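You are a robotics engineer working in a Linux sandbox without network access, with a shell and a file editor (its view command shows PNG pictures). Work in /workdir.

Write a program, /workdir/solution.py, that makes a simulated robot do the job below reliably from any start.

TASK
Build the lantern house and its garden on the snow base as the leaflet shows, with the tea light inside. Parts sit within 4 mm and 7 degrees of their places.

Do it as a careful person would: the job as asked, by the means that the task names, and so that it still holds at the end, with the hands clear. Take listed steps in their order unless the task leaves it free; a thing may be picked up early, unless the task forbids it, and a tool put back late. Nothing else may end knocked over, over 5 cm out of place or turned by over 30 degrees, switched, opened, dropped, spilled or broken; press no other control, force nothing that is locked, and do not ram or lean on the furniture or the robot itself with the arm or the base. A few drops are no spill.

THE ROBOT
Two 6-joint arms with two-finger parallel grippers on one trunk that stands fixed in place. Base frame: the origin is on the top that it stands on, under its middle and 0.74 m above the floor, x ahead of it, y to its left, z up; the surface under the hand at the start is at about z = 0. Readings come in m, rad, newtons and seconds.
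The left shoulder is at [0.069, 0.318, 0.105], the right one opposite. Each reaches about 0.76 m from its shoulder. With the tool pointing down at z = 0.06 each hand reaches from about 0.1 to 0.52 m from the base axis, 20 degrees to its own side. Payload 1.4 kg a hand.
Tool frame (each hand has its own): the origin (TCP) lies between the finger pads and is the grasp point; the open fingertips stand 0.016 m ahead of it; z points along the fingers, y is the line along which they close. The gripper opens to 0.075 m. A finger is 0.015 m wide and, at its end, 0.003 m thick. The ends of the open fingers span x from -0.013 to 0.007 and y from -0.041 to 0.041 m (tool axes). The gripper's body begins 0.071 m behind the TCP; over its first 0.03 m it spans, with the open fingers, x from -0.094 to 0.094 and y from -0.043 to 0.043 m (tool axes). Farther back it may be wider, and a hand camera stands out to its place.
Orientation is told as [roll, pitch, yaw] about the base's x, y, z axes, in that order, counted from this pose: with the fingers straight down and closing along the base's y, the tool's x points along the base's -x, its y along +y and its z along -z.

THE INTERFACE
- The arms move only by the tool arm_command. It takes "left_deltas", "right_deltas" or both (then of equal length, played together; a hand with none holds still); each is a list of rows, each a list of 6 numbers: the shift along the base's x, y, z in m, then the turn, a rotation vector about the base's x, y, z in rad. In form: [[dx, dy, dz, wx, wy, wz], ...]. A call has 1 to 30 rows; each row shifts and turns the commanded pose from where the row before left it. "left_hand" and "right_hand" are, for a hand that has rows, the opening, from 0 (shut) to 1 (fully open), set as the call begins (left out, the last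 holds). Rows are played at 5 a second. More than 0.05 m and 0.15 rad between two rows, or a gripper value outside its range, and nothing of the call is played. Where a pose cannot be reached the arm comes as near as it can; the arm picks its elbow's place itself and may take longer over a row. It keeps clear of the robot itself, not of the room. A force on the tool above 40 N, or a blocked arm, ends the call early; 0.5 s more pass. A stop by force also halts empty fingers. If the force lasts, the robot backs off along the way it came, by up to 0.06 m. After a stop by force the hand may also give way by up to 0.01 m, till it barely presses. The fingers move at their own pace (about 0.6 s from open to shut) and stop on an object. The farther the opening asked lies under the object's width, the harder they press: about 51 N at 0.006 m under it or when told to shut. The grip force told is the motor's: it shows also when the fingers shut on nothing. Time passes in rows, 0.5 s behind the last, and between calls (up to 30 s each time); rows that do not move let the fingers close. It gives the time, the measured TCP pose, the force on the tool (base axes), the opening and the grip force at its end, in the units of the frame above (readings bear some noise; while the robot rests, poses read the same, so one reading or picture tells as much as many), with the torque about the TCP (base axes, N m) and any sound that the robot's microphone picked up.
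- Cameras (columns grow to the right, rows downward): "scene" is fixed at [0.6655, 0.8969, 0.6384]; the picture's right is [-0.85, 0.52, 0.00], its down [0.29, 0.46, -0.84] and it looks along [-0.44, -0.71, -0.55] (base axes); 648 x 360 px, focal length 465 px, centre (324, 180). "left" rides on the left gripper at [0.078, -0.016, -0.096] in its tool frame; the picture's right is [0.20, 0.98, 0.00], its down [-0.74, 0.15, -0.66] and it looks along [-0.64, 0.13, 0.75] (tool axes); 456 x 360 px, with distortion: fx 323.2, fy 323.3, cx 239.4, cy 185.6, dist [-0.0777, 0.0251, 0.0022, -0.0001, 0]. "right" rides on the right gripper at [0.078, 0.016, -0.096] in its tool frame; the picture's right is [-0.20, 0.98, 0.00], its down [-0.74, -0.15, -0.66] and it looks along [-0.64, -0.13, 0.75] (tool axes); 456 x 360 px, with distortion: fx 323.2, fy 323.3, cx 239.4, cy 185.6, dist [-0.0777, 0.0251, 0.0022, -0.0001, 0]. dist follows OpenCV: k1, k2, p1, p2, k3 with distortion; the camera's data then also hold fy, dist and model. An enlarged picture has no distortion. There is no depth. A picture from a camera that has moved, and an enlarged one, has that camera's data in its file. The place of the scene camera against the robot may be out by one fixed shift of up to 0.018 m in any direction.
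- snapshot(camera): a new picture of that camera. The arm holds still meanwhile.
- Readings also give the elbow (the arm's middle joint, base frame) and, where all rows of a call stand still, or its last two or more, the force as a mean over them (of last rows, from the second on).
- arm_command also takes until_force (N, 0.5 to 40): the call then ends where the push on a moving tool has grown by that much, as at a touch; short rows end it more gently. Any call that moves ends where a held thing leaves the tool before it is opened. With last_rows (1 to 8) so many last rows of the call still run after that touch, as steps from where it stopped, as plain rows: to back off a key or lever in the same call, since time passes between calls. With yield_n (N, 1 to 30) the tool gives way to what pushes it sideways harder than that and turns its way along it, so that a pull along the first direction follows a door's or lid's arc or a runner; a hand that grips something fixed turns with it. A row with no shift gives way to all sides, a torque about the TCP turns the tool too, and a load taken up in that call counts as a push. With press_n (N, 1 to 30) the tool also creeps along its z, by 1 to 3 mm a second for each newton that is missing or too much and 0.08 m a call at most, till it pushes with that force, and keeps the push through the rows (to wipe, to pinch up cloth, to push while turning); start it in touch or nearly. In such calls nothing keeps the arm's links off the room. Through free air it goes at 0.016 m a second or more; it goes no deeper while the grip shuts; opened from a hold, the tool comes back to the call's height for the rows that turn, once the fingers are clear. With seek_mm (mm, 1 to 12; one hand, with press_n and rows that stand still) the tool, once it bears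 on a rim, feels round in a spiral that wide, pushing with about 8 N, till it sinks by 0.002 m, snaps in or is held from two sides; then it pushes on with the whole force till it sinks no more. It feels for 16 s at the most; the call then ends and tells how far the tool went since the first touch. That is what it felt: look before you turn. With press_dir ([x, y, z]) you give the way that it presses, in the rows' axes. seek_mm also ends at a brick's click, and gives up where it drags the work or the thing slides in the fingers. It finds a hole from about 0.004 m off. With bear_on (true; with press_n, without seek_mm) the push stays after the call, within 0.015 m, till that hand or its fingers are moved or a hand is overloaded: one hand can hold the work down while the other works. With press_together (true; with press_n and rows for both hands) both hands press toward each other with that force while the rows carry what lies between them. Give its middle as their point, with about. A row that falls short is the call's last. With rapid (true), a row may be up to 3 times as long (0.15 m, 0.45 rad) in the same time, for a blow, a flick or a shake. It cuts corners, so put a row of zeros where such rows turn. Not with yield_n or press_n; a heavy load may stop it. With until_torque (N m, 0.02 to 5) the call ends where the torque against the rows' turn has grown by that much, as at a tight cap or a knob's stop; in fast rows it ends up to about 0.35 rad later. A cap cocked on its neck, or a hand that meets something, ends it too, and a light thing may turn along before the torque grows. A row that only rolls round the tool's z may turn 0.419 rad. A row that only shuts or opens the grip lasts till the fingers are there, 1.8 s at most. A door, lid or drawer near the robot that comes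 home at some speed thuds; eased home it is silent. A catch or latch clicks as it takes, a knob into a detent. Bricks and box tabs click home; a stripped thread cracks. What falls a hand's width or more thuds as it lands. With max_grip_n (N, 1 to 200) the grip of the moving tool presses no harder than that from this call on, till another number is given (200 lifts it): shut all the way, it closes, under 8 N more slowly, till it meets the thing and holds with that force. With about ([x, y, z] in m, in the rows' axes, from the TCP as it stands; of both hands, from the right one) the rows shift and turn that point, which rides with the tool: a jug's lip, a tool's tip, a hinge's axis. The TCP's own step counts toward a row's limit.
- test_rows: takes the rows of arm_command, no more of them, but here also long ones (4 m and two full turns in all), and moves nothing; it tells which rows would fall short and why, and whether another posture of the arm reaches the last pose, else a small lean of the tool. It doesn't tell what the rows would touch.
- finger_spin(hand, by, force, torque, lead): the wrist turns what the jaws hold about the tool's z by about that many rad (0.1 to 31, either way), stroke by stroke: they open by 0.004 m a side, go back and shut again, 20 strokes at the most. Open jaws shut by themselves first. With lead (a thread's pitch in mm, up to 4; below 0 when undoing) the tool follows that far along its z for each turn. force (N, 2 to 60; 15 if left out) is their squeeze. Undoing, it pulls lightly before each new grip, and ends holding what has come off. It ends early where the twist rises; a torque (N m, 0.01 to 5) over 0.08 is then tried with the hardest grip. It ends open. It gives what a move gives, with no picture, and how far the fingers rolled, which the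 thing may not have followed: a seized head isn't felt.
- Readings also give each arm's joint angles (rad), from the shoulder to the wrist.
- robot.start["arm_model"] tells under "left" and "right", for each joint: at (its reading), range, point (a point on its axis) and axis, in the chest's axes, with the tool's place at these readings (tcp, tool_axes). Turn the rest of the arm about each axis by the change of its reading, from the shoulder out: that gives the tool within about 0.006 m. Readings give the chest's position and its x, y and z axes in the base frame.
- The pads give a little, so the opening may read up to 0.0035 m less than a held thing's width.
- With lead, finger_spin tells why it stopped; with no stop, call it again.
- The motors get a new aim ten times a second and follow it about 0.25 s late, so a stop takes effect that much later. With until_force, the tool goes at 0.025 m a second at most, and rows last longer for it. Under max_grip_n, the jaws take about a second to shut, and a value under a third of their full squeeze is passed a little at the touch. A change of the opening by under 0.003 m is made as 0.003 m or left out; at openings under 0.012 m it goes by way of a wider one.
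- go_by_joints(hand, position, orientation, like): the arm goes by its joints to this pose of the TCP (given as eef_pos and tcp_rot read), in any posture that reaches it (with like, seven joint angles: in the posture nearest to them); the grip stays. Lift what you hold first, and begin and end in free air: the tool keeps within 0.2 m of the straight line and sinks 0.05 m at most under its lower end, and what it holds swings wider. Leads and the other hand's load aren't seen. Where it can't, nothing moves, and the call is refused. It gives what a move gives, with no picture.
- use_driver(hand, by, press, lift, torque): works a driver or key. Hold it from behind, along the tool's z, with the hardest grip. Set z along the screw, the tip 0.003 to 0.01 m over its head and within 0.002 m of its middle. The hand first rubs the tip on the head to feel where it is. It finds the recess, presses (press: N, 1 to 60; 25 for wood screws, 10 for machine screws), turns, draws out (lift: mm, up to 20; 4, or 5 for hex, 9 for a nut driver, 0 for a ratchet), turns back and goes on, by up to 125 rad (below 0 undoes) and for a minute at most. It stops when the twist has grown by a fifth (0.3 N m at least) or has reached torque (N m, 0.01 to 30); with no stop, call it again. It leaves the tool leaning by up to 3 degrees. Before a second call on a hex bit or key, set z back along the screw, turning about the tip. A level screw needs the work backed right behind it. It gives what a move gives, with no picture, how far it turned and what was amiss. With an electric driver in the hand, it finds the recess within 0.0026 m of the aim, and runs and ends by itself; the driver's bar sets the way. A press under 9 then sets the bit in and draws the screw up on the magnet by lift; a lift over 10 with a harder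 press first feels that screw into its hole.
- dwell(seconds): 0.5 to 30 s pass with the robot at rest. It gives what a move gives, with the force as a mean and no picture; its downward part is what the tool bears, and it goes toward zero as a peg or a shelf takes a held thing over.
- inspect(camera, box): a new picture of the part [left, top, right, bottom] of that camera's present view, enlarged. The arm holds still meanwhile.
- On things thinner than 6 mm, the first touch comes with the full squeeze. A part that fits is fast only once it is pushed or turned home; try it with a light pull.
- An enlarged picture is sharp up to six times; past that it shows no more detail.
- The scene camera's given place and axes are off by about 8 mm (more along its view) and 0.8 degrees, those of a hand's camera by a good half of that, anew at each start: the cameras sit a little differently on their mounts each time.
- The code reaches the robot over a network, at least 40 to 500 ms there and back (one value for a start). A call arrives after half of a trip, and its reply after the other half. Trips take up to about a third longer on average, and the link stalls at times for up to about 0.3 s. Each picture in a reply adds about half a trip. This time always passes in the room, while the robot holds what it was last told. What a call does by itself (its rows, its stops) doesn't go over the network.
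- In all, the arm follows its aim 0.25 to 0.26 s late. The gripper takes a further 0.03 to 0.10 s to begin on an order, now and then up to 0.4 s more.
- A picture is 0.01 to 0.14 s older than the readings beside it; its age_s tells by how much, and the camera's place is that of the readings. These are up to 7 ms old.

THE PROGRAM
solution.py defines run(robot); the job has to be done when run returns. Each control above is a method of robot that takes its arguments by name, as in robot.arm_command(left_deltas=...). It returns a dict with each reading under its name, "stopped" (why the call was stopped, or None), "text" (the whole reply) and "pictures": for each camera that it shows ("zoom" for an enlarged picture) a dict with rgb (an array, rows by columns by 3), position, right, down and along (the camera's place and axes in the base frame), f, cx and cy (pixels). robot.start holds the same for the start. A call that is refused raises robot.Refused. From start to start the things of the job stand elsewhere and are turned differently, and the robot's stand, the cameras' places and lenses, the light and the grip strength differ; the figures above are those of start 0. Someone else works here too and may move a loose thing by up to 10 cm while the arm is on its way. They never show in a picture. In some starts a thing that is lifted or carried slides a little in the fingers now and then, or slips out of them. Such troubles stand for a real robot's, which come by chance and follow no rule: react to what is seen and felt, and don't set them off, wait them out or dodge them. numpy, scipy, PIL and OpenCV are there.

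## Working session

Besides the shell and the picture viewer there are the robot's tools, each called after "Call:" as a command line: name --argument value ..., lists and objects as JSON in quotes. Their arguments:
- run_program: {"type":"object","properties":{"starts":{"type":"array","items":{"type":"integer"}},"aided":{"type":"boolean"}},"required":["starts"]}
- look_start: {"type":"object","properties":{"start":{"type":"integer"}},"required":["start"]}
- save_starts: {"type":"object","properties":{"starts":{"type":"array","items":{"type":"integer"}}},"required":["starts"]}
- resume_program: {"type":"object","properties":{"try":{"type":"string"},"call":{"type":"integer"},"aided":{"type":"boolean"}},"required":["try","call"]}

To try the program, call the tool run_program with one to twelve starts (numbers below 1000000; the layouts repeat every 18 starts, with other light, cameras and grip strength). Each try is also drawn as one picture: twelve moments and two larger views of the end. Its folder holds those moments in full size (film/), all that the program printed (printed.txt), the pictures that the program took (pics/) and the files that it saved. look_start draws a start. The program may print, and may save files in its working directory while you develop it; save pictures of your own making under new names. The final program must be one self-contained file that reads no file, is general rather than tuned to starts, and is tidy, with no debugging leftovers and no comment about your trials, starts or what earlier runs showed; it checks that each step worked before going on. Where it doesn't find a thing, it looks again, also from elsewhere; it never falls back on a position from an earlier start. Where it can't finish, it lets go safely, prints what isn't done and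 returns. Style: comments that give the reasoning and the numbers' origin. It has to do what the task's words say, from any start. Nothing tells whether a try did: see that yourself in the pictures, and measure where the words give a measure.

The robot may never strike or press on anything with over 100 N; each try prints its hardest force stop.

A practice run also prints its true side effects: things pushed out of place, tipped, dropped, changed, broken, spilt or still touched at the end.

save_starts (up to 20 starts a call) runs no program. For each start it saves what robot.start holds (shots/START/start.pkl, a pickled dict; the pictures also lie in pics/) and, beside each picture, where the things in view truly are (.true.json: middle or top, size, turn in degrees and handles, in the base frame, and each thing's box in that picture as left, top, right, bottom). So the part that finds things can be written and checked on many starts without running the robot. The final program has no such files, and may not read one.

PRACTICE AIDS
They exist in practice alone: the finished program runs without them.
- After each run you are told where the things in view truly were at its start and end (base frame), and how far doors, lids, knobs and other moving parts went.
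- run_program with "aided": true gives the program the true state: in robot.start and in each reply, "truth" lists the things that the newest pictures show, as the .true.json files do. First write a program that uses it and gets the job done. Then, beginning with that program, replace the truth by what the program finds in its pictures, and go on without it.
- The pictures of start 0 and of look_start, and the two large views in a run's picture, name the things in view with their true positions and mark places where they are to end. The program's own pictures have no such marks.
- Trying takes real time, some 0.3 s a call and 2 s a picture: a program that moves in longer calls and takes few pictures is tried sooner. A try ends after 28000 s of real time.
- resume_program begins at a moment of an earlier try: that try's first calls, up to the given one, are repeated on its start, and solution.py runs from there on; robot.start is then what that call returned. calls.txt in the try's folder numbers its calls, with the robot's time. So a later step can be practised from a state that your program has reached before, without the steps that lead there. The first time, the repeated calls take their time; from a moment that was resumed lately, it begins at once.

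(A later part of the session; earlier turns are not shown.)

```bash
cd /workdir; cat src/j_job.py
```

```text
# ---------------------------------------------------------------- seating a part

# A chamfer of 1.2 mm leads a tab or peg in, and the hand lands to about 0.7 mm. A picture tells a seat's place as well
# as that across the line of sight, but worse along it, so the other arm watches from the side. Then the part is dabbed
# onto its seat, each time where the mouth is now likeliest to be, till it sinks.
LEAD_IN, TOUCH = 1.2 * MM, 0.6 * MM
DAB_HEIGHT, DAB_DEPTH = 4 * MM, 5.5 * MM                 # the arm gives 2 mm a newton, so a dab that misses presses with 2 N


def blur(shot, fit, frame, doubt):
    """The covariance, about the frame, of a fitted pose, or the given doubt where there is no fit.

    An outline that is a little off changes the size, and so the distance that the thing seems to have."""
    if not fit:
        return np.diag((doubt * UNITS) ** 2)
    line = place_of(shot.pose) - place_of(frame)
    share = EDGE_BIAS / min(0.06, norm(np.ptp(fit.outlines[0].points, axis=0)) / 2)
    bias = block_diag(spread_about(line, share * norm(line), EDGE_BIAS), spread_about(line, share / 2, share * 2))
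    return spread_in(frame, fit.spread, fit.frame) + bias


class Seating:
    """Brings an arm's load onto its target. Places are those of the load's foot, counted from the middle of the seat's mouth."""

    def __init__(self, job, arm, guise):
        self.job, self.arm, self.thing, self.seat, self.guise = job, arm, arm.load, arm.load.target, guise
        self.bottom = -self.seat.depth * EZ
        self.watcher, self.side_on_host = None, None     # the other arm, and its camera's pose against the seat's board
        self.spread = None                               # the covariance of the foot's place
        self.nudge = np.zeros(3)                         # makes up for what the dabs have been landing off

    def tool(self, foot):
        return self.seat.pose @ pose(p=foot - self.bottom) @ self.guise @ inv(self.thing.on_host)

    def foot(self, tool=None):
        """The foot's place now, or with the tool at another pose."""
        return place_of(inv(self.seat.pose) @ (self.thing.pose if tool is None else tool @ self.thing.on_host)) + self.bottom

    def post_watcher(self):
        """Send the other arm where it sees much of the part and of the seat, across the own camera's line of sight and best
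        along the fingers' closing line."""
        job, thing, host, other = self.job, self.thing, self.seat.host, self.job.other(self.arm)
        poised = self.tool(DAB_HEIGHT * EZ)
        rim = apply(host.pose, host.body.edges[:, 0])
        rim = rim[np.argsort(norm(rim - place_of(self.seat.pose)))[:120:4]]
        screens = job.bodies([thing, host]) + self.arm.as_obstacles(0, self.arm.reach(poised)[0])
        q, shown, lines = viewpoints(other, np.vstack([rim, apply(poised @ thing.on_host, thing.body.dots)]), (0.25, 0.75),
                                     job.obstacles(other) + self.arm.as_obstacles(0.035), screens)
        own = unit(place_of(poised @ self.arm.mount) - place_of(self.seat.pose))
        seen = 1.5 * shown[:, :len(rim)].mean(1) + 2.5 * shown[:, len(rim):].mean(1)
        prices = norm(lines) - seen - np.abs(unit(lines) @ poised[:3, 1]) + 2 * (unit(lines) @ own) ** 2
        if not len(q): print("  nowatch", other.hand)
        if job.go_to_any(other, q[np.argsort(prices)]):
            self.watcher = other
            k = prices.argmin();print("  watch", len(q), shown[k, :30].mean().round(2), shown[k, 30:].mean().round(2), norm(lines[k]).round(2), (unit(lines[k]) @ poised[:3, :3]).round(2), (unit(lines[k]) @ own).round(2))

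    def sight_seat(self, shot, side):
        """Move the seat to where the own camera sees it, and the watcher's camera to match. Gives both fits."""
        job, host, mouth = self.job, self.seat.host, pose(p=place_of(self.seat.pose))
        own = job.track(host.root, shot, FLAT, mouth, rider=host)
        if self.side_on_host is not None:
            side.pose = host.root.pose @ self.side_on_host
        other = side and job.anchor(host.root, side, OTHER_ARM if self.side_on_host is None else STILL, mouth, 0.5, rider=host)
        if not (own or other) and False in (own, other):
            host.root.lose()
            raise Trouble(f"the {host.root.name} is not where it was")
        if other:
            self.side_on_host = inv(host.root.pose) @ side.pose
        return (job.track(host, shot, SEATED), side and job.anchor(host, side, SEATED)) if host.host else (own, other)

    def sight(self, doubts=HELD):
        """See where the part is against its seat, and how well that is known. Tells whether any camera saw it.

        The own camera sees a plate edge on, so it seeks a large slide only where the watcher does not show it."""
        job, thing, host = self.job, self.thing, self.seat.host
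        frame, tool = pose(p=place_of(thing.pose)), self.arm.pose if thing.host is self.arm else None
        shot = job.look(self.arm)
        side = self.watcher and job.look(self.watcher, apply(thing.pose, thing.body.middle[None] / 2)[0], 0.05 + 0.6 * thing.body.radius)
        own_seat, side_seat = self.sight_seat(shot, side) if host else (None, None)
        other = side_seat and job.fit(thing, side, SIDELONG[:len(doubts)], least=0.5)
        slid = [moved(thing.pose, step_in(tool, thing.pose, other.pose) * SLIDING, tool)] if other and tool is not None else []
        own = job.track(thing, shot, doubts[:1] if other else doubts, tool, hints=slid)
        part_spread, seat_spread = blur(shot, own, frame, SIDELONG[0]), blur(shot, own_seat, frame, FLAT[0])
        spread = part_spread + seat_spread
        if other:                                            # a Kalman step, shared out between the part and its seat
            weight = np.linalg.inv(spread + blur(side, side_seat, frame, None) + blur(side, other, frame, None))
            apart = step_in(frame, thing.pose, other.pose)
            T = moved(thing.pose, part_spread @ weight @ apart, frame)
            host.root.pose = moved(host.root.pose, -seat_spread @ weight @ apart * [1, 1, 1, 0, 0, 1], frame)
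            thing.pose = T
            print("   fused", (spread @ weight @ apart / UNITS).round(1), ((apart - spread @ weight @ apart) / UNITS).round(1), round(np.sqrt(apart @ weight @ apart), 1))
            spread = (spread - spread @ weight @ spread) * max(1, apart @ weight @ apart / 6)
        self.spread = self.seat.pose[:3, :3].T @ spread[:3, :3] @ self.seat.pose[:3, :3]
        job.robot.compare(self)
        return bool(own or other)

    def may_be_home(self, slack):
        """Whether the last look lets the foot be within about `slack` of the seat's bottom."""
        miss = self.foot() - self.bottom
        return miss @ np.linalg.solve(4 * self.spread + slack ** 2 * np.eye(3), miss) < 1

    def approach(self):
        """Go over the seat, and again if the pictures from there show it elsewhere."""
        self.job.park(self.job.other(self.arm))
        if self.seat.host:
            self.seat.host.root.level()
        for attempt in range(3):
            above = raised(self.arm, self.tool(self.bottom), self.seat.aside)
            if attempt and norm(place_of(above) - place_of(self.arm.pose)) < 8 * MM:
                break
            self.job.travel(self.arm, self.arm.reach(above)[0], rest=2)
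            if self.seat.host and not attempt:
                self.post_watcher()
            self.sight()

    def poise(self, place):
        tool = self.tool(place + DAB_HEIGHT * EZ + self.seat.own_aside / 4)
        self.arm.follow([tool], 0.004)
        self.arm.settle(tool, place_of(self.thing.on_host), 1.2 * MM)
        self.sight()

    def lower(self, place, heights, angles, firm=0):
        """Rock the part through these heights over the place. It is expected to bear from the height `firm` down."""
        pivot, presses = place_of(self.thing.on_host), np.clip(firm - heights, 0, DAB_DEPTH)[:, None]
        sideways = self.arm.downward(pivot) @ self.seat.pose[:3, :3] * LEVEL
        self.arm.follow(rocking(self.tool(place + heights[:, None] * EZ + presses * sideways), pivot, angles), 0.004)

    def dab(self, aim, depth):
        """Touch down at the aim. The next dab makes up for half of this one's error, but does not fight an obstacle."""
        self.lower(aim + self.nudge, np.r_[[DAB_HEIGHT] * 4, np.linspace(DAB_HEIGHT, -depth, 7), [-depth] * 5],
                   [14, 11, 8, 4, 0, 0, 0, 0, 12, 14, 14, 12, 9, 5, 0, 0])
        self.nudge = np.clip(self.nudge + (aim - self.foot()) * LEVEL / 2, -1.5 * MM, 1.5 * MM)
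        print("   dab", (aim / MM).round(1), (self.foot() / MM).round(1), self.arm.force)
        return self.foot()

    def lay(self):
        """Nothing guides a part that is only laid down, and the roof could slide along its ridge: it has to land right."""
        aim = np.zeros(3)
        for _ in range(6):
            self.poise(aim)
            landed = self.dab(aim, 0.7 * DAB_DEPTH)
            if landed[2] < aim[2] - 0.5 * DAB_DEPTH:
                aim[2] = landed[2]
            elif self.seat.host is None or self.sight() and norm(self.foot() * [1, 0.5, 0.3]) < 1.5 * MM:
                return True

    def likeliest_mouth(self, misses):
        """Where to dab next, given the tool poses that were asked for and reached by the dabs that did not sink.

        The height at which they were stopped tells where along a line of sight the mouth is."""
        mouths = RANDOM.standard_t(3, (3000, 3)) @ np.linalg.cholesky(self.spread + TOUCH ** 2 * np.eye(3)).T
        odds = np.ones(len(mouths))
        if misses:
            feet = self.foot(np.array(misses))
            near = np.exp(-(norm(mouths[:, None, None, :2] - feet[..., :2]) / LEAD_IN) ** 4)
            odds = (1 - near * [0.4, 0.8]).prod((1, 2)) / (1 + ((mouths[:, 2] - np.percentile(feet[:, 1, 2], 70)) / TOUCH) ** 2) ** 1.5
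        gains = np.exp(-(cdist(mouths[:600, :2], mouths[:, :2]) / LEAD_IN) ** 2) @ odds
        return np.r_[mouths[gains.argmax(), :2], np.average(mouths[:, 2], weights=odds)]

    def press_on(self, aim, place):
        """Press deeper at this place for as long as the part gives way. Tells whether it has sunk into something."""
        depth, before = self.seat.depth, aim[2]
        for pressed in np.arange(2 * DAB_DEPTH, depth + DAB_DEPTH + 2 * MM, DAB_DEPTH):
            if self.foot()[2] > before - LEAD_IN:
                break
            before = self.foot()[2]
            heights = -np.minimum(pressed - np.r_[3.6, 1.8, [0] * 6] * MM, depth + 4 * MM)
            self.lower(np.r_[place[:2], aim[2]], heights, [10, 12, 14, 12, 9, 5, 0, 0], -depth)
            print("     on", (self.foot() / MM).round(1), self.arm.force)
        return self.foot()[2] < aim[2] - 0.6 * depth

    def insert(self):
        """Dab till the part sinks, and see that it has sunk into its seat. A host that stands on the base itself, the roof or
        the snowman, may move with each dab: it is looked at each time, and dragged back."""
        host = self.seat.host
        wobbly, aim, misses = host.host is not None, np.zeros(3), []
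        for count in range(20):
            if wobbly or count % 5 == 0:
                self.poise(aim)
            if not count:
                first_place = place_of(host.on_host @ self.seat.on_host)
            aim = self.likeliest_mouth(misses)
            landed = self.dab(aim, DAB_DEPTH)
            misses.append([self.tool(aim), self.arm.pose])
            sunk = self.press_on(aim, aim if wobbly else landed)
            if sunk:
                self.sight(HELD[:1]) or self.sight()
                sunk = self.may_be_home(3.5 * MM)
                print("   home", sunk, ((self.foot() - self.bottom) / MM).round(1), self.arm.force)
            on_base = host.on_host @ self.seat.on_host
            drift = (place_of(on_base) - first_place) @ on_base[:3, :3] * LEVEL
            if wobbly and norm(drift) > 1.5 * MM:
                print("     back", (drift / MM).round(1))
                self.lower(self.foot() - drift, np.full(6, -3 * MM), [10, 12, 9, 5, 0, 0])
            if sunk:
                return True
            if self.foot()[2] < aim[2] - 2 * LEAD_IN:
                self.arm.follow([self.tool(np.r_[self.foot()[:2], aim[2] + DAB_HEIGHT])], 0.003)

    def sits(self):
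        """Whether the part, once let go, is on its seat, with a margin against the 4 mm and 7 degrees allowed."""
        seen, miss = self.sight(SEATED), self.thing.miss(self.seat)
        print("   sits", seen, self.may_be_home(2.7 * MM), (miss / UNITS).round(1))
        if not (seen and self.may_be_home(2.7 * MM)) or norm(miss[3:5]) > 4.5 * DEG:
            return False
        if self.thing.has_face and self.seat is self.thing.home:
            self.job.sight_face(self.thing)
            if abs(self.thing.miss(self.seat)[5]) > 4 * DEG:
                return False
        self.thing.on_host = self.seat.on_host @ (np.eye(4) if self.seat is self.thing.home else self.guise)
        return True


# ---------------------------------------------------------------- building

FRONT = -EY
RELAY = 6                                                # the price of setting a part down on the way and taking it anew


class Job(Scene):
    def __init__(self, robot):
        super().__init__(robot)
        self.parts = [thing for thing in self.things.values() if thing.grips]
        self.undone = list(self.parts)

    def spare_seats(self, thing):
        """Free seats that fit the thing and, unless it stands on a tab or peg, free places on the table to lay it as it lay.

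        The table's edges are not known, but it surely reaches from one thing on it to another."""
        others = [t for t in self.things.values() if t.placed and t is not thing]
        places = np.array([place_of(t.pose) for t in others if t.grips])
        seats = [seat for seat in thing.spares if norm(places - place_of(seat.pose)).min() > 0.015]
        if not thing.spares or tilt_of(thing.rest) > 1:
            feet = [arm_foot(hand) for hand in HANDS]
            ends = RANDOM.choice([place_of(t.pose) for t in others] + feet, (400, 2)) * LEVEL
            middles = ends[:, 0] + RANDOM.random((400, 1)) * (ends[:, 1] - ends[:, 0])
            fixed = [(MAST, np.eye(4), 0.05), (STAND, self.leaflet.pose, 0.05)] + [(FOOT, foot_pose(hand), 0.05) for hand in HANDS]
            room = clearance(middles[:, None] + 0.01 * EZ, np.zeros(1), fixed + self.bodies([thing]), 0.2) - thing.body.radius
            prices = 0.05 * cdist(middles, feet).max(1) + 0.02 * RANDOM.random(400) - np.minimum(room, 0.05)
            middles = middles[np.argsort(prices)[:24]]
            centred = pose(p=-apply(thing.rest, thing.body.middle[None])[0] * LEVEL) @ thing.rest
            seats += [Seat(None, pose(p=middle) @ turn(2, 2.4 * k) @ centred) for k, middle in enumerate(middles)]
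        return seats

    def plan(self, thing, arms):
        """The cheapest arm and hold (tool pose in the thing, width) that serve both to take the thing and to seat it.

        Where that is dear, a spare seat may become the thing's target: from there either arm can take it anew."""
        holds = {arm: Holds(arm, thing, self.obstacles(arm, [thing], alone=True)) for arm in self.arms}
        taking = {arm: holds[arm].prices_at(thing.pose) for arm in arms}
        options = [(taking[arm] + holds[arm].leaving(thing.home), arm, thing.home) for arm in arms]
        if min(prices.min() for prices, _, _ in options) > 2 * RELAY:
            for seat in self.spare_seats(thing):
                onward = min((each.leaving(seat) + each.leaving(thing.home)).min() for each in holds.values())
                options += [(taking[arm] + holds[arm].leaving(seat) + RELAY + onward, arm, seat) for arm in arms]
        prices, arm, thing.target = min(options, key=lambda option: option[0].min())
        if not np.isfinite(prices.min()):
            raise Trouble(f"no hold on the {thing.name}")
        k = np.unravel_index(prices.argmin(), prices.shape)
        print("  plan", arm.hand, round(prices[k], 1), k[0] // len(LEANS), round(LEANS[k[0] % len(LEANS)] / DEG), "RELAY" * (thing.target is not thing.home))
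        return arm, holds[arm].tools[k], holds[arm].widths[k[0]]

    def sight(self, thing, shot, doubts=LOOSE):
        """Make sure of a thing that is to be taken and, at first sight, of the board that it stands in."""
        if not shot:
            raise Trouble(f"there is no view of the {thing.name}")
        if thing.host and doubts is LOOSE and self.track(thing.root, shot, FLAT) is False:
            thing.root.lose()
            raise Trouble(f"the {thing.root.name} is not where it was")
        if not self.track(thing, shot, doubts, least=0.4 if doubts is LOOSE else 0.3):
            thing.lose()
            raise Trouble(f"the {thing.name} is not where it was")

    def sight_face(self, thing):
        """Find which way the snowman looks, from his likeliest front. A turn that hides his face scores nothing, and
        one that expects it where it is not scores less."""
        turns, scores = turn(2, np.arange(360) * DEG), np.zeros(360)
        for _ in range(4):
            shot = self.look_at(thing, thing.pose, side=FRONT)
            self.sight(thing, shot)
            points = apply(thing.pose @ turns, FACE).reshape(-1, 3)
            plain = [(Body(*thing.body.solids[:-1]), thing.pose, 0), *self.bodies([thing])]
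            shown = shot.shows(shot.pixels(points)) & ~hidden(place_of(shot.pose), points, plain)
            like = likeness(sample(shot.tones, shot.pixels(points)).reshape(360, -1, 3), FACE_PAINTS)
            scores += ((like - 0.25) * shown.reshape(360, -1)).sum(1)
            best = sum(np.roll(scores, k) for k in range(-3, 4)).argmax()
            thing.pose, scores = thing.pose @ turns[best], np.roll(scores, -best)
            print("   face", best, round(yaw_of(thing.pose) / DEG), scores[0].round(1))
            if scores[0] > 2:
                break

    def take(self, thing):
        if thing.host is None:
            thing.rest = thing.rests[np.abs(tilt_of(thing.rests) - tilt_of(thing.pose)).argmin()]
        if thing.has_face and not thing.at_home:
            self.sight_face(thing)
        arm, hold, width = self.plan(thing, self.arms)
        self.sight(thing, self.look_at(thing, thing.pose, arm, arm.reach(backed(arm, thing.pose @ hold))[0]))
        self.park(self.other(arm))
        for _ in range(3):
            arm, hold, width = self.plan(thing, [arm])
            arm.set_gap(width + SPARE, 1)
            planned = thing.pose @ hold
            self.travel(arm, arm.reach(backed(arm, planned))[0], rest=2)
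            self.sight(thing, self.look(arm), JUST_SEEN)
            tool = thing.pose @ hold
            if norm(place_of(tool) - place_of(planned)) < 5 * MM:
                break
        else:
            raise Trouble(f"the {thing.name} does not stay put")
        try:
            arm.follow([backed(arm, tool, share) for share in (1, 0.8, 0.6, 0.45, 0.3, 0.2, 0.1, 0.05)], 0.004)
            if arm.settle(tool, FINGERTIP, 1.3 * MM) > 3 * MM:
                raise Trouble(f"the fingers do not get around the {thing.name}")
            off = step_between(np.eye(4), inv(tool) @ arm.pose)
            arm.set_gap(0, 6, max_grip_n=thing.squeeze)
            print("  grip", (off * np.repeat([1 / MM, 1 / DEG], 3)).round(1), "gap", round(arm.gap / MM, 1), width / MM)
            if not arm.holds(width):
                raise Trouble(f"the fingers missed the {thing.name}")
        except Trouble:
            self.let_go(arm, width)
            raise
        thing.host, thing.on_host = arm, inv(hold @ stepped(np.eye(4), off * SLIDING))
        arm.load, arm.load_width = thing, width
        self.lift(arm, tool)

    def lift(self, arm, tool):
        clear = shift(z=LIFT) @ tool
        arm.follow([clear, *line(clear, raised(arm, tool), 0.008, 0.04)], 0.004)

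    def let_go(self, arm, width):
        """Stop pushing, open the fingers where they are, and draw them back."""
        tool = arm.pose
        arm.follow([tool] * 2, 0.004)
        arm.set_gap(width + SPARE, 3)
        arm.load = None
        arm.follow([backed(arm, tool, share) for share in (0.1, 0.2, 0.3, 0.45, 0.6, 0.8, 1, 1)])

    def best_guise(self, arm, seat):
        """The turn in which the arm's load is best left on the seat, or None if the arm cannot leave it there."""
        thing = arm.load
        lenient = [(body, T, margin - 3 * MM) for body, T, margin in self.obstacles(arm, alone=True)]
        prices = station_prices(arm, thing, seat.pose, (seat.pose @ thing.guises @ inv(thing.on_host))[None],
                                np.array([arm.load_width]), turning_prices(thing, seat), lenient, seat.aside)[0]
        return thing.guises[prices.argmin()] if np.isfinite(prices.min()) else None

    def set_down(self, arm, seats):
        """Leave the arm's load on the first of these seats that it can reach as it is held. Tells whether it sits there."""
        thing = arm.load
        for thing.target in seats:
            guise = self.best_guise(arm, thing.target)
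            if guise is not None:
                break
        else:
            raise Trouble(f"the {thing.name} cannot be set down as it is held")
        seating = Seating(self, arm, guise)
        seating.approach()
        mark(self, "over " + thing.name)
        try:
            if not (seating.insert() if thing.target.depth else seating.lay()):
                raise Trouble(f"the {thing.name} does not go into its place")
        except Trouble:
            self.lift(arm, arm.pose)
            raise
        self.let_go(arm, arm.load_width)
        thing.put(thing.target.host, thing.target.pose @ guise)
        return seating.sits()

    def install(self, thing):
        """Bring the thing home, whatever befalls it on the way. If it will not go in as it is held, it is set down elsewhere."""
        failures = 0
        for _ in range(10):
            try:
                del self.shots[:-1]                          # older pictures no longer show the table as it is
                self.take_stock()
                if thing.host not in self.arms:
                    self.take(thing)
                spares = self.spare_seats(thing)
                sits = self.set_down(thing.host, [thing.target] + spares if failures < 2 else spares + [thing.target])
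                if sits and thing.target is thing.home:
                    return
                failures = 0
            except Trouble as trouble:
                print(f"{trouble}; trying again")
                failures = (failures + (not self.missing())) * (thing.host in self.arms)
                self.check_loads()
        raise Trouble(f"the {thing.name} does not get into its place")

    def check_loads(self):
        for arm in self.arms:
            if arm.load and not arm.holds(arm.load_width):
                arm.load.lose()
                arm.load = None

    def seems_placed(self, thing, shot):
        """Whether a picture, anchored on the base, shows the part within its tolerance; None if it shows too little."""
        fit = self.fit(thing, shot, SEATED)
        if not fit:
            return fit
        miss = step_in(thing.pose @ pose(p=thing.body.middle), thing.pose, fit.pose)
        print("   check", thing.name, (miss / UNITS).round(1))
        return bool(norm(miss[:3]) < 3.5 * MM and norm(miss[3:5]) < 6 * DEG)

    def strays(self):
        """The parts that later steps have put out of place. All are seen from two sides, and doubtful ones twice from near by."""
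        def anchored_look(thing, side):
            shot = self.look_at(thing, thing.pose, side=side)
            return shot and self.anchor(self.base, shot, OTHER_ARM, pose(p=place_of(thing.pose))) and shot

        overviews = [anchored_look(self.base, side) for side in (FRONT + EX, FRONT - EX)]
        strays = []
        for thing in self.parts[1:]:                         # the tea light is shut in
            if False in [self.seems_placed(thing, shot) for shot in overviews if shot]:
                shots = [anchored_look(thing, side) for side in (EX, -EX)]
                verdicts = [self.seems_placed(thing, shot) for shot in shots if shot]
                strays += [thing] * (False in verdicts and True not in verdicts)
        return strays

    def build(self):
        if not self.base.found:
            self.survey()
        for _ in range(3):
            while self.undone:
                mark(self, self.undone[0].name)
                self.install(self.undone[0])
                self.robot.judge(self, self.undone[0])
                self.undone.pop(0)
            mark(self, "end")
            strays = self.strays()
            self.undone = [thing for thing in self.parts if thing in strays or thing.host in strays]
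            if not self.undone:
                return
            if self.parts.index(self.undone[0]) <= self.parts.index(self.things["roof"]):
                break                                        # these cannot be taken out without pulling the house down
        raise Trouble("parts have come out of place")

    def retire(self):
        """Set down what a hand still holds, and draw both arms back."""
        self.check_loads()
        for arm in self.arms:
            for step in (lambda: arm.load and self.set_down(arm, self.spare_seats(arm.load)), lambda: self.park(arm)):
                try:
                    step()
                except Trouble as trouble:
                    print(trouble)


def run(robot):
    job = Job(robot)
    try:
        job.build()
        print("The lantern house and its garden are built.")
    except (Trouble, robot.Refused) as trouble:
        print(f"Stopped, as {trouble}. Not done: {', '.join(thing.name for thing in job.undone)}.")
    job.retire()
```

```bash
cd /workdir; cat src/a_geom.py src/b_kin.py src/c_solid.py
```

```text
import copy
import re

import cv2
import numpy as np
from scipy.linalg import block_diag
from scipy.optimize import least_squares
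from scipy.sparse.csgraph import dijkstra
from scipy.spatial.distance import cdist
from scipy.spatial.transform import Rotation

MM = 0.001
DEG = np.pi / 180
EX, EY, EZ = np.eye(3)
LEVEL = np.array([1, 1, 0])
RANDOM = np.random.default_rng(0)


# ---------------------------------------------------------------- geometry

def rot(vector):
    return Rotation.from_rotvec(np.reshape(vector, (-1, 3))).as_matrix().reshape(np.shape(vector) + (3,))


def rotvec(matrix):
    return Rotation.from_matrix(matrix.reshape(-1, 3, 3)).as_rotvec().reshape(matrix.shape[:-1])


def pose(R=None, p=None):
    """4 x 4 pose(s) from rotation(s) and place(s)."""
    R = np.eye(3) if R is None else np.asarray(R, float)
    p = np.zeros(3) if p is None else np.asarray(p, float)
    T = np.zeros(np.broadcast_shapes(R.shape[:-2], p.shape[:-1]) + (4, 4))
    T[..., :3, :3], T[..., :3, 3], T[..., 3, 3] = R, p, 1
    return T


def turn(axis, angle):
    """Pose(s) turned about coordinate axis 0, 1 or 2."""
    c, s = np.cos(angle), np.sin(angle)
    T = np.zeros(np.shape(angle) + (4, 4))
    i, j = (axis + 1) % 3, (axis + 2) % 3
    T[..., axis, axis] = T[..., 3, 3] = 1
    T[..., i, i], T[..., i, j], T[..., j, i], T[..., j, j] = c, -s, s, c
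    return T


def shift(x=0.0, y=0.0, z=0.0):
    return pose(p=np.stack(np.broadcast_arrays(x, y, z), -1))


def standing(x, y, z=0.0, yaw=0.0):
    return shift(x, y, z) @ turn(2, yaw)


def inv(T):
    Rt = np.swapaxes(T[..., :3, :3], -1, -2)
    return pose(Rt, -(Rt @ T[..., :3, 3:])[..., 0])


def apply(T, points):
    """Points (n x 3) carried by one pose, or by each of a stack of poses."""
    return points @ np.swapaxes(T[..., :3, :3], -1, -2) + T[..., None, :3, 3]


def place_of(T):
    return T[..., :3, 3]


def yaw_of(T):
    return np.arctan2(T[..., 1, 0], T[..., 0, 0])


def tilt_of(T):
    return np.arccos(np.clip(T[..., 2, 2], -1, 1))


def dot(a, b):
    return np.einsum("...i,...i", a, b)


def norm(v):
    return np.sqrt(dot(v, v))


def unit(v):
    return v / np.maximum(norm(v), 1e-12)[..., None]


def wrap(angle):
    return (angle + np.pi) % (2 * np.pi) - np.pi


def step_between(A, B):
    """Shift and turn (base axes) that lead from pose A to pose B: a row of arm_command."""
    return np.concatenate([place_of(B) - place_of(A), rotvec(B[..., :3, :3] @ np.swapaxes(A[..., :3, :3], -1, -2))], -1)


def stepped(T, step):
    step = np.asarray(step, float)
    return pose(rot(step[..., 3:]) @ T[..., :3, :3], place_of(T) + step[..., :3])


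def moved(T, step, frame):
    """The pose after a step along and about the axes of another frame."""
    return frame @ stepped(np.eye(4), step) @ inv(frame) @ T


def step_in(frame, A, B):
    """The step along and about the frame's axes that moves pose A to B."""
    return step_between(np.eye(4), inv(frame) @ B @ inv(A) @ frame)


def spread_in(frame, spread, own_frame):
    """A covariance of steps along and about the axes of its own frame, told in another."""
    T = inv(frame) @ own_frame
    R = T[:3, :3]
    change = np.block([[R, np.cross(place_of(T), R.T).T], [0 * R, R]])
    return change @ spread @ change.T


def spread_about(axis, along, across):
    """A covariance with one standard deviation along the axis and another across it."""
    return across ** 2 * np.eye(3) + (along ** 2 - across ** 2) * np.outer(unit(axis), unit(axis))


def line(A, B, length, angle):
    """Poses from just after A up to B, at most `length` and `angle` apart."""
    step = step_between(A, B)
    n = int(max(1, np.ceil(max(norm(step[:3]) / length, norm(step[3:]) / angle) - 1e-6)))
    return stepped(A, np.arange(1, n + 1)[:, None] / n * step)


def combinations(*axes):
    """Every combination of the given values, one flat array for each axis."""
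    return [a.ravel() for a in np.meshgrid(*axes, indexing="ij")]


# ---------------------------------------------------------------- the arms
# Link lengths and joint ranges are those of robot.start["arm_model"], brought to the upright posture.

HANDS = ("left", "right")
SIDE = {"left": 1, "right": -1}
UPPER_ARM, FOREARM, WRIST_DROP = 0.264, (0.245, 0.06), 0.074
SHOULDER_OFFSET = 0.02
WRIST_TO_TCP = np.array([-0.044, 0.0, -0.1663])
JOINT_LOW = np.array([-2.583, -1.536, 0.035, -1.536, 0.035, -2.059])
JOINT_HIGH = np.array([3.019, 2.059, 3.054, 1.536, 3.107, 2.059])
FINGERS_DOWN = pose(np.diag([-1.0, 1.0, -1.0]))
FULL_GAP = 0.075


def arm_foot(hand):
    return np.array([0.06, 0.3 * SIDE[hand], 0.105])


def link_frames(hand, q):
    """Frames of upper arm, forearm, wrist link and tool for joint angles q (... x 6)."""
    s = -SIDE[hand]                                      # the left arm counts three joints the other way
    upper = pose(p=arm_foot(hand)) @ turn(2, s * q[..., 0]) @ shift(x=SHOULDER_OFFSET) @ turn(1, q[..., 1])
    fore = upper @ shift(z=UPPER_ARM) @ turn(1, q[..., 2] - np.pi / 2)
    wrist = fore @ shift(FOREARM[0], 0, FOREARM[1]) @ turn(1, q[..., 3] - np.pi / 2) @ shift(z=-WRIST_DROP)
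    tool = (wrist @ turn(0, -s * (q[..., 4] - np.pi / 2)) @ turn(2, -s * q[..., 5])
            @ pose(p=WRIST_TO_TCP) @ FINGERS_DOWN)
    return upper, fore, wrist, tool


def forward(hand, q):
    return link_frames(hand, q)[-1]


def inverse(hand, T):
    """Joint angles for tool pose(s) T, and how far (rad) they stay from the ends of their ranges."""
    s = -SIDE[hand]
    R = (T @ FINGERS_DOWN)[..., :3, :3]
    w = place_of(T) - R @ WRIST_TO_TCP - arm_foot(hand)
    swing = np.arctan2(w[..., 1], w[..., 0])
    M = turn(2, -swing)[..., :3, :3] @ R
    pitch = np.arctan2(M[..., 0, 2], M[..., 2, 2])
    side = -np.arcsin(np.clip(M[..., 1, 2], -1, 1))
    roll = np.arctan2(M[..., 1, 0], M[..., 1, 1])
    x = np.hypot(w[..., 0], w[..., 1]) - SHOULDER_OFFSET + WRIST_DROP * np.sin(pitch)
    z = w[..., 2] + WRIST_DROP * np.cos(pitch)
    fore = np.hypot(*FOREARM)
    cos_bend = (x * x + z * z - UPPER_ARM ** 2 - fore ** 2) / (2 * UPPER_ARM * fore)
    bend = np.arccos(np.clip(cos_bend, -1, 1))
    q2 = np.arctan2(x, z) - np.arctan2(fore * np.sin(bend), UPPER_ARM + fore * np.cos(bend))
    q3 = bend + np.arctan2(FOREARM[1], FOREARM[0])
    q = np.stack([s * swing, q2, q3, wrap(pitch - q2 - q3 + np.pi), np.pi / 2 - s * side, -s * roll], -1)
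    return q, np.where(np.abs(cos_bend) < 1, joint_room(q), -1.0)


def hand_reach(q):
    """How far out from the shoulder the elbow lies, and from the elbow the wrist's last joint."""
    pitch = q[..., 1] + q[..., 2]
    fore = FOREARM[0] * np.sin(pitch) - FOREARM[1] * np.cos(pitch) + WRIST_DROP * np.sin(pitch + q[..., 3])
    return UPPER_ARM * np.sin(q[..., 1]), fore


def joint_room(q):
    """Distance (rad) from the joints' ends. Singular postures count as ends: a nearly straight elbow, a wrist bent
    far aside and a wrist over the foot."""
    room = np.minimum(q - JOINT_LOW, JOINT_HIGH - q).min(-1)
    return np.min([room, q[..., 2] - 0.5, 1.1 - np.abs(q[..., 4] - np.pi / 2), 10 * (sum(hand_reach(q)) - 0.02)], 0)


# ---------------------------------------------------------------- paints
# Brightness when lit, red against green and blue against green (logarithms, for a picture scaled to white), then how
# far brightness and colour stray. Measured on the things in pictures from both hands, under different lights.

WHITE = (0.05, -0.01, 0.01, 0.2, 0.05)
RED = (-0.9, 0.87, 0.05, 0.3, 0.14)
DARK_GREEN = (-1.0, -0.45, -0.23, 0.3, 0.1)
LIGHT_GREEN = (-0.75, -0.34, -0.48, 0.3, 0.09)
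ORANGE = (-0.7, 0.52, -0.42, 0.35, 0.11)
GOLD = (-0.5, 0.27, -0.9, 0.35, 0.2)
AMBER = (-0.45, 0.24, -0.55, 0.3, 0.12)
BLUE = (-0.75, -0.42, 0.52, 0.35, 0.2)
SLATE = (-1.05, -0.07, 0.09, 0.3, 0.05)
BLACK = (-1.25, -0.01, 0.02, 0.3, 0.07)
WOOD = (-0.7, 0.28, -0.31, 0.3, 0.07)
BEECH = (-0.55, 0.25, -0.28, 0.3, 0.05)
BIRCH = (-0.25, 0.13, -0.23, 0.25, 0.06)
OAK = (-0.5, 0.16, -0.22, 0.25, 0.05)


# ---------------------------------------------------------------- solids
# A solid gives distances (for clearance and for what hides what), points on its skin (for colours and for carried
# things) and edges (for fitting it into a picture). An edge is a row of five vectors and a colour: its place, its
# direction, the normals of its two faces, and the way out of the solid.

def along(corners, spacing, closed=True):
    """Points spread along a polygon, and the direction of its side at each."""
    points, directions = [], []
    for a, b in zip(corners, np.roll(corners, -1, 0) if closed else corners[1:]):
        n = max(1, int(round(norm(b - a) / spacing)))
        points.append(a + ((np.arange(n) + 0.5) / n)[:, None] * (b - a))
        directions.append(np.tile(unit(b - a), (n, 1)))
    return np.vstack(points), np.vstack(directions)


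def edge_rows(point, direction, face_a, face_b, out=None):
    out = face_a + face_b if out is None else out
    return np.stack(np.broadcast_arrays(point, direction, face_a, face_b, out), -2).reshape(-1, 5, 3)


def carried(T, rows):
    """Rows of one place and some directions, seen from the frame that T leads to."""
    rows = rows @ T[:3, :3].T
    rows[:, 0] += place_of(T)
    return rows


def swept(vectors, angles):
    """Vectors turned about z by each of the angles."""
    return apply(turn(2, angles), vectors)


class Solid:
    """An outline (mm, in x and z, anticlockwise) extruded along y or, with no thickness, turned about z."""
    CELL, BORDER = 0.4 * MM, 0.02

    def __init__(self, outline, thickness=None, paint=WHITE, at=None):
        flat = np.array(outline, float) * MM
        self.corners = np.insert(flat, 1, 0, 1)
        self.half = None if thickness is None else thickness * MM / 2
        self.paint, self.at = paint, np.eye(4) if at is None else at
        self.size = np.ptp(flat, axis=0).max()
        if not self.half:
            flat = np.vstack([flat, flat[::-1] * [-1, 1]])
        self.low, self.high = flat.min(0) - self.BORDER, flat.max(0) + self.BORDER
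        self.cell = max(self.CELL, self.size / 400)
        mask = np.zeros(np.ceil((self.high - self.low) / self.cell).astype(int)[::-1] + 1, np.uint8)
        cv2.fillPoly(mask, [np.round((flat - self.low) / self.cell * 16).astype(np.int32)], 1, shift=4)
        outside, inside = (cv2.distanceTransform(m, cv2.DIST_L2, cv2.DIST_MASK_PRECISE) for m in (1 - mask, mask))
        self.table = np.where(mask, 1 - inside, outside) * self.cell

    def distance(self, points):
        """Signed distance from the solid."""
        points = (points - place_of(self.at)) @ self.at[:3, :3]
        u = points[..., 0] if self.half else np.hypot(points[..., 0], points[..., 1])
        v = points[..., 2]
        uc, vc = np.clip(u, self.low[0], self.high[0]), np.clip(v, self.low[1], self.high[1])
        d = self.table[((vc - self.low[1]) / self.cell + 0.5).astype(int), ((uc - self.low[0]) / self.cell + 0.5).astype(int)]
        d = d + 0.85 * np.hypot(u - uc, v - vc)
        if not self.half:
            return d
        e = np.abs(points[..., 1]) - self.half
        return np.minimum(np.maximum(d, e), 0) + np.hypot(np.maximum(d, 0), np.maximum(e, 0))

    def skin(self, spacing):
        """Rows of a point on the surface and the normal there, about evenly spread."""
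        rim, direction = along(self.corners, spacing, closed=bool(self.half))
        rows = np.stack([rim, np.cross(EY, direction)], 1)
        if self.half:
            x, z = combinations(*(np.arange(a + spacing / 2, b, spacing) for a, b in zip(rim.min(0)[::2], rim.max(0)[::2])))
            grid = np.stack([x, 0 * x, z], -1)
            grid = grid[self.distance(apply(self.at, grid)) < 0]
            layers = along(np.outer([-1, 1], self.half * EY), spacing, closed=False)[0]
            rows = [rows + [y, 0 * y] for y in layers]
            rows += [np.stack([grid + s * self.half * EY, 0 * grid + s * EY], 1) for s in (-1, 1)]
        else:
            rows = [swept(row, np.linspace(0, 2 * np.pi, int(2 * np.pi * row[0, 0] / spacing) + 1, endpoint=False) + k)
                    for k, row in enumerate(rows)]
        return carried(self.at, np.vstack(rows))

    def edges(self, coarseness=1):
        spacing = max(2 * MM, self.size / 45) * coarseness
        point, direction = along(self.corners, spacing, closed=bool(self.half))
        normal = np.cross(EY, direction)
        ahead = unit(np.roll(self.corners, -1, 0) - self.corners)
        behind = np.roll(ahead, 1, 0)
        convex = np.cross(ahead, behind)[:, 1] > 1e-6
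        if not self.half:
            convex &= self.corners[:, 0] > 0
        corner, before, after = self.corners[convex], np.cross(EY, behind[convex]), np.cross(EY, ahead[convex])
        if self.half:
            rows = [edge_rows(point + s * self.half * EY, direction, s * EY, normal) for s in (-1, 1)]
            rows += [edge_rows(corner + y, EY, before, after)
                     for y in along(np.outer([-1, 1], self.half * EY), spacing, closed=False)[0]]
        else:
            half_facet = np.pi / max(12, int(min(48, 2 * np.pi * self.corners[:, 0].max() / (1.5 * MM)) / coarseness))
            a = np.arange(half_facet, 2 * np.pi, 2 * half_facet)
            rows = [edge_rows(swept(point, a), swept(direction, a), swept(normal, a - half_facet), swept(normal, a + half_facet)),
                    edge_rows(swept(corner, a), swept(EY[None], a), swept(before, a), swept(after, a))]
        return carried(self.at, np.vstack(rows))


class Mark:
    """A line (mm) drawn on a flat face; seen from the side of `facing`, the paint lies to its left."""

    def __init__(self, corners, facing, paint, closed=True):
        self.corners, self.facing, self.paint, self.closed = np.array(corners, float) * MM, facing, paint, closed
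        self.at = np.eye(4)

    def edges(self):
        point, direction = along(self.corners, 2.5 * MM, self.closed)
        return carried(self.at, edge_rows(point, direction, self.facing, np.zeros(3), np.cross(direction, self.facing)))


class Body:
    """The shape of a thing: solids, and marks on them, in one frame. Its sketch is a coarse set of its main edges."""

    def __init__(self, *pieces):
        self.pieces = pieces
        self.solids = [p for p in pieces if isinstance(p, Solid)]
        self.skin, self.skin_paint = painted(self.solids, [s.skin(max(4 * MM, s.size / 18)) for s in self.solids])
        self.dots, self.top = self.skin[::len(self.skin) // 40 + 1, 0], self.skin[self.skin[:, 1, 2] > 0.5, 0]
        self.edges, self.edge_paint = painted(pieces, [p.edges() for p in pieces])
        plain = [s for s in self.solids if s.size > 5 * MM]
        self.sketch, self.sketch_paint = painted(plain, [s.edges(coarseness=4) for s in plain])
        self.lumps, self.paints = [s.edges(coarseness=4)[:, 0] for s in plain], {s.paint for s in plain}
        self.middle = (self.edges[:, 0].min(0) + self.edges[:, 0].max(0)) / 2
        self.radius = norm(self.edges[:, 0] - self.middle).max()

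    def distance(self, points):
        return np.min([np.ones(points.shape[:-1])] + [s.distance(points) for s in self.solids], 0)

    def pieces_at(self, T):
        pieces = [copy.copy(p) for p in self.pieces]
        for piece in pieces:
            piece.at = T @ piece.at
        return pieces


def painted(pieces, rows):
    """The rows of all the pieces in one array, and the paint of each row."""
    paints = np.repeat([p.paint for p in pieces], [len(r) for r in rows], 0)
    return np.vstack(rows or [np.zeros((0, 2, 3))]), paints.astype(np.float32)


class Balls:
    """A cluster of balls that can stand in for a body as an obstacle."""

    def __init__(self, centres, radii):
        self.centres, self.radii, self.middle = centres, radii, centres.mean(0)
        self.radius = (norm(centres - self.middle) + radii).max()

    def distance(self, points):
        return (cdist(points.reshape(-1, 3), self.centres) - self.radii).min(1).reshape(points.shape[:-1])


def rectangle(x0, x1, z0, z1):
    return [(x0, z0), (x1, z0), (x1, z1), (x0, z1)]


def arc(radius, x, z, first, last, count):
    return [(x + radius * np.cos(a), z + radius * np.sin(a)) for a in np.linspace(first, last, count) * DEG]


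def mirrored(right_half):
    return right_half + [(-x, z) for x, z in right_half[::-1] if x > 0]


def block(length, width, height, paint=WHITE):
    return Solid(rectangle(-length / 2, length / 2, 0, height), width, paint)


def turned(profile, paint=WHITE, at=None):
    return Solid([(0, profile[0][1])] + profile + [(0, profile[-1][1])], None, paint, at)


def rod(radius, z0, z1, paint=WHITE, at=None):
    return turned([(radius, z0), (radius, z1)], paint, at)


def clearances(centres, radii, obstacles, enough=0.04):
    """Least gap between each set of balls (k x n x 3) and each obstacle (body, pose, extra margin), up to `enough`."""
    gaps = np.full((len(centres), len(obstacles)), float(enough))
    flat = centres.reshape(-1, 3)
    all_radii = np.tile(radii, len(centres))
    squares = (flat ** 2).sum(-1)
    for k, (body, T, margin) in enumerate(obstacles):
        middle = apply(T, body.middle[None])[0]
        near = np.nonzero(squares - 2 * flat @ middle + middle @ middle < (body.radius + margin + enough + all_radii) ** 2)[0]
        if len(near):
            np.minimum.at(gaps[:, k], near // len(radii), body.distance(apply(inv(T), flat[near])) - all_radii[near] - margin)
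    return gaps


def clearance(*args):
    return clearances(*args).min(1)


def hidden(eye, points, obstacles):
    """Which of the points one of the obstacles hides from the eye, or each from its own."""
    length = norm(eye - points)
    ray = (eye - points) / length[:, None]
    result = np.zeros(len(points), bool)
    for body, T, _ in obstacles:
        to_middle = apply(T, body.middle[None])[0] - points
        nearest = (to_middle * ray).sum(1)
        half_chord = np.sqrt(np.maximum(body.radius ** 2 - (to_middle ** 2).sum(1) + nearest ** 2, 0))
        first, last = np.maximum(nearest - half_chord, 0), np.minimum(nearest + half_chord, length)
        k = np.nonzero((last > first) & ~result)[0]
        steps = first[k, None] + (last - first)[k, None] * np.linspace(0, 1, 40) ** 1.4
        samples = points[k, None] + steps[..., None] * ray[k, None]
        result[k] = (body.distance(apply(inv(T), samples)) <= 0).any(1)
    return result
```

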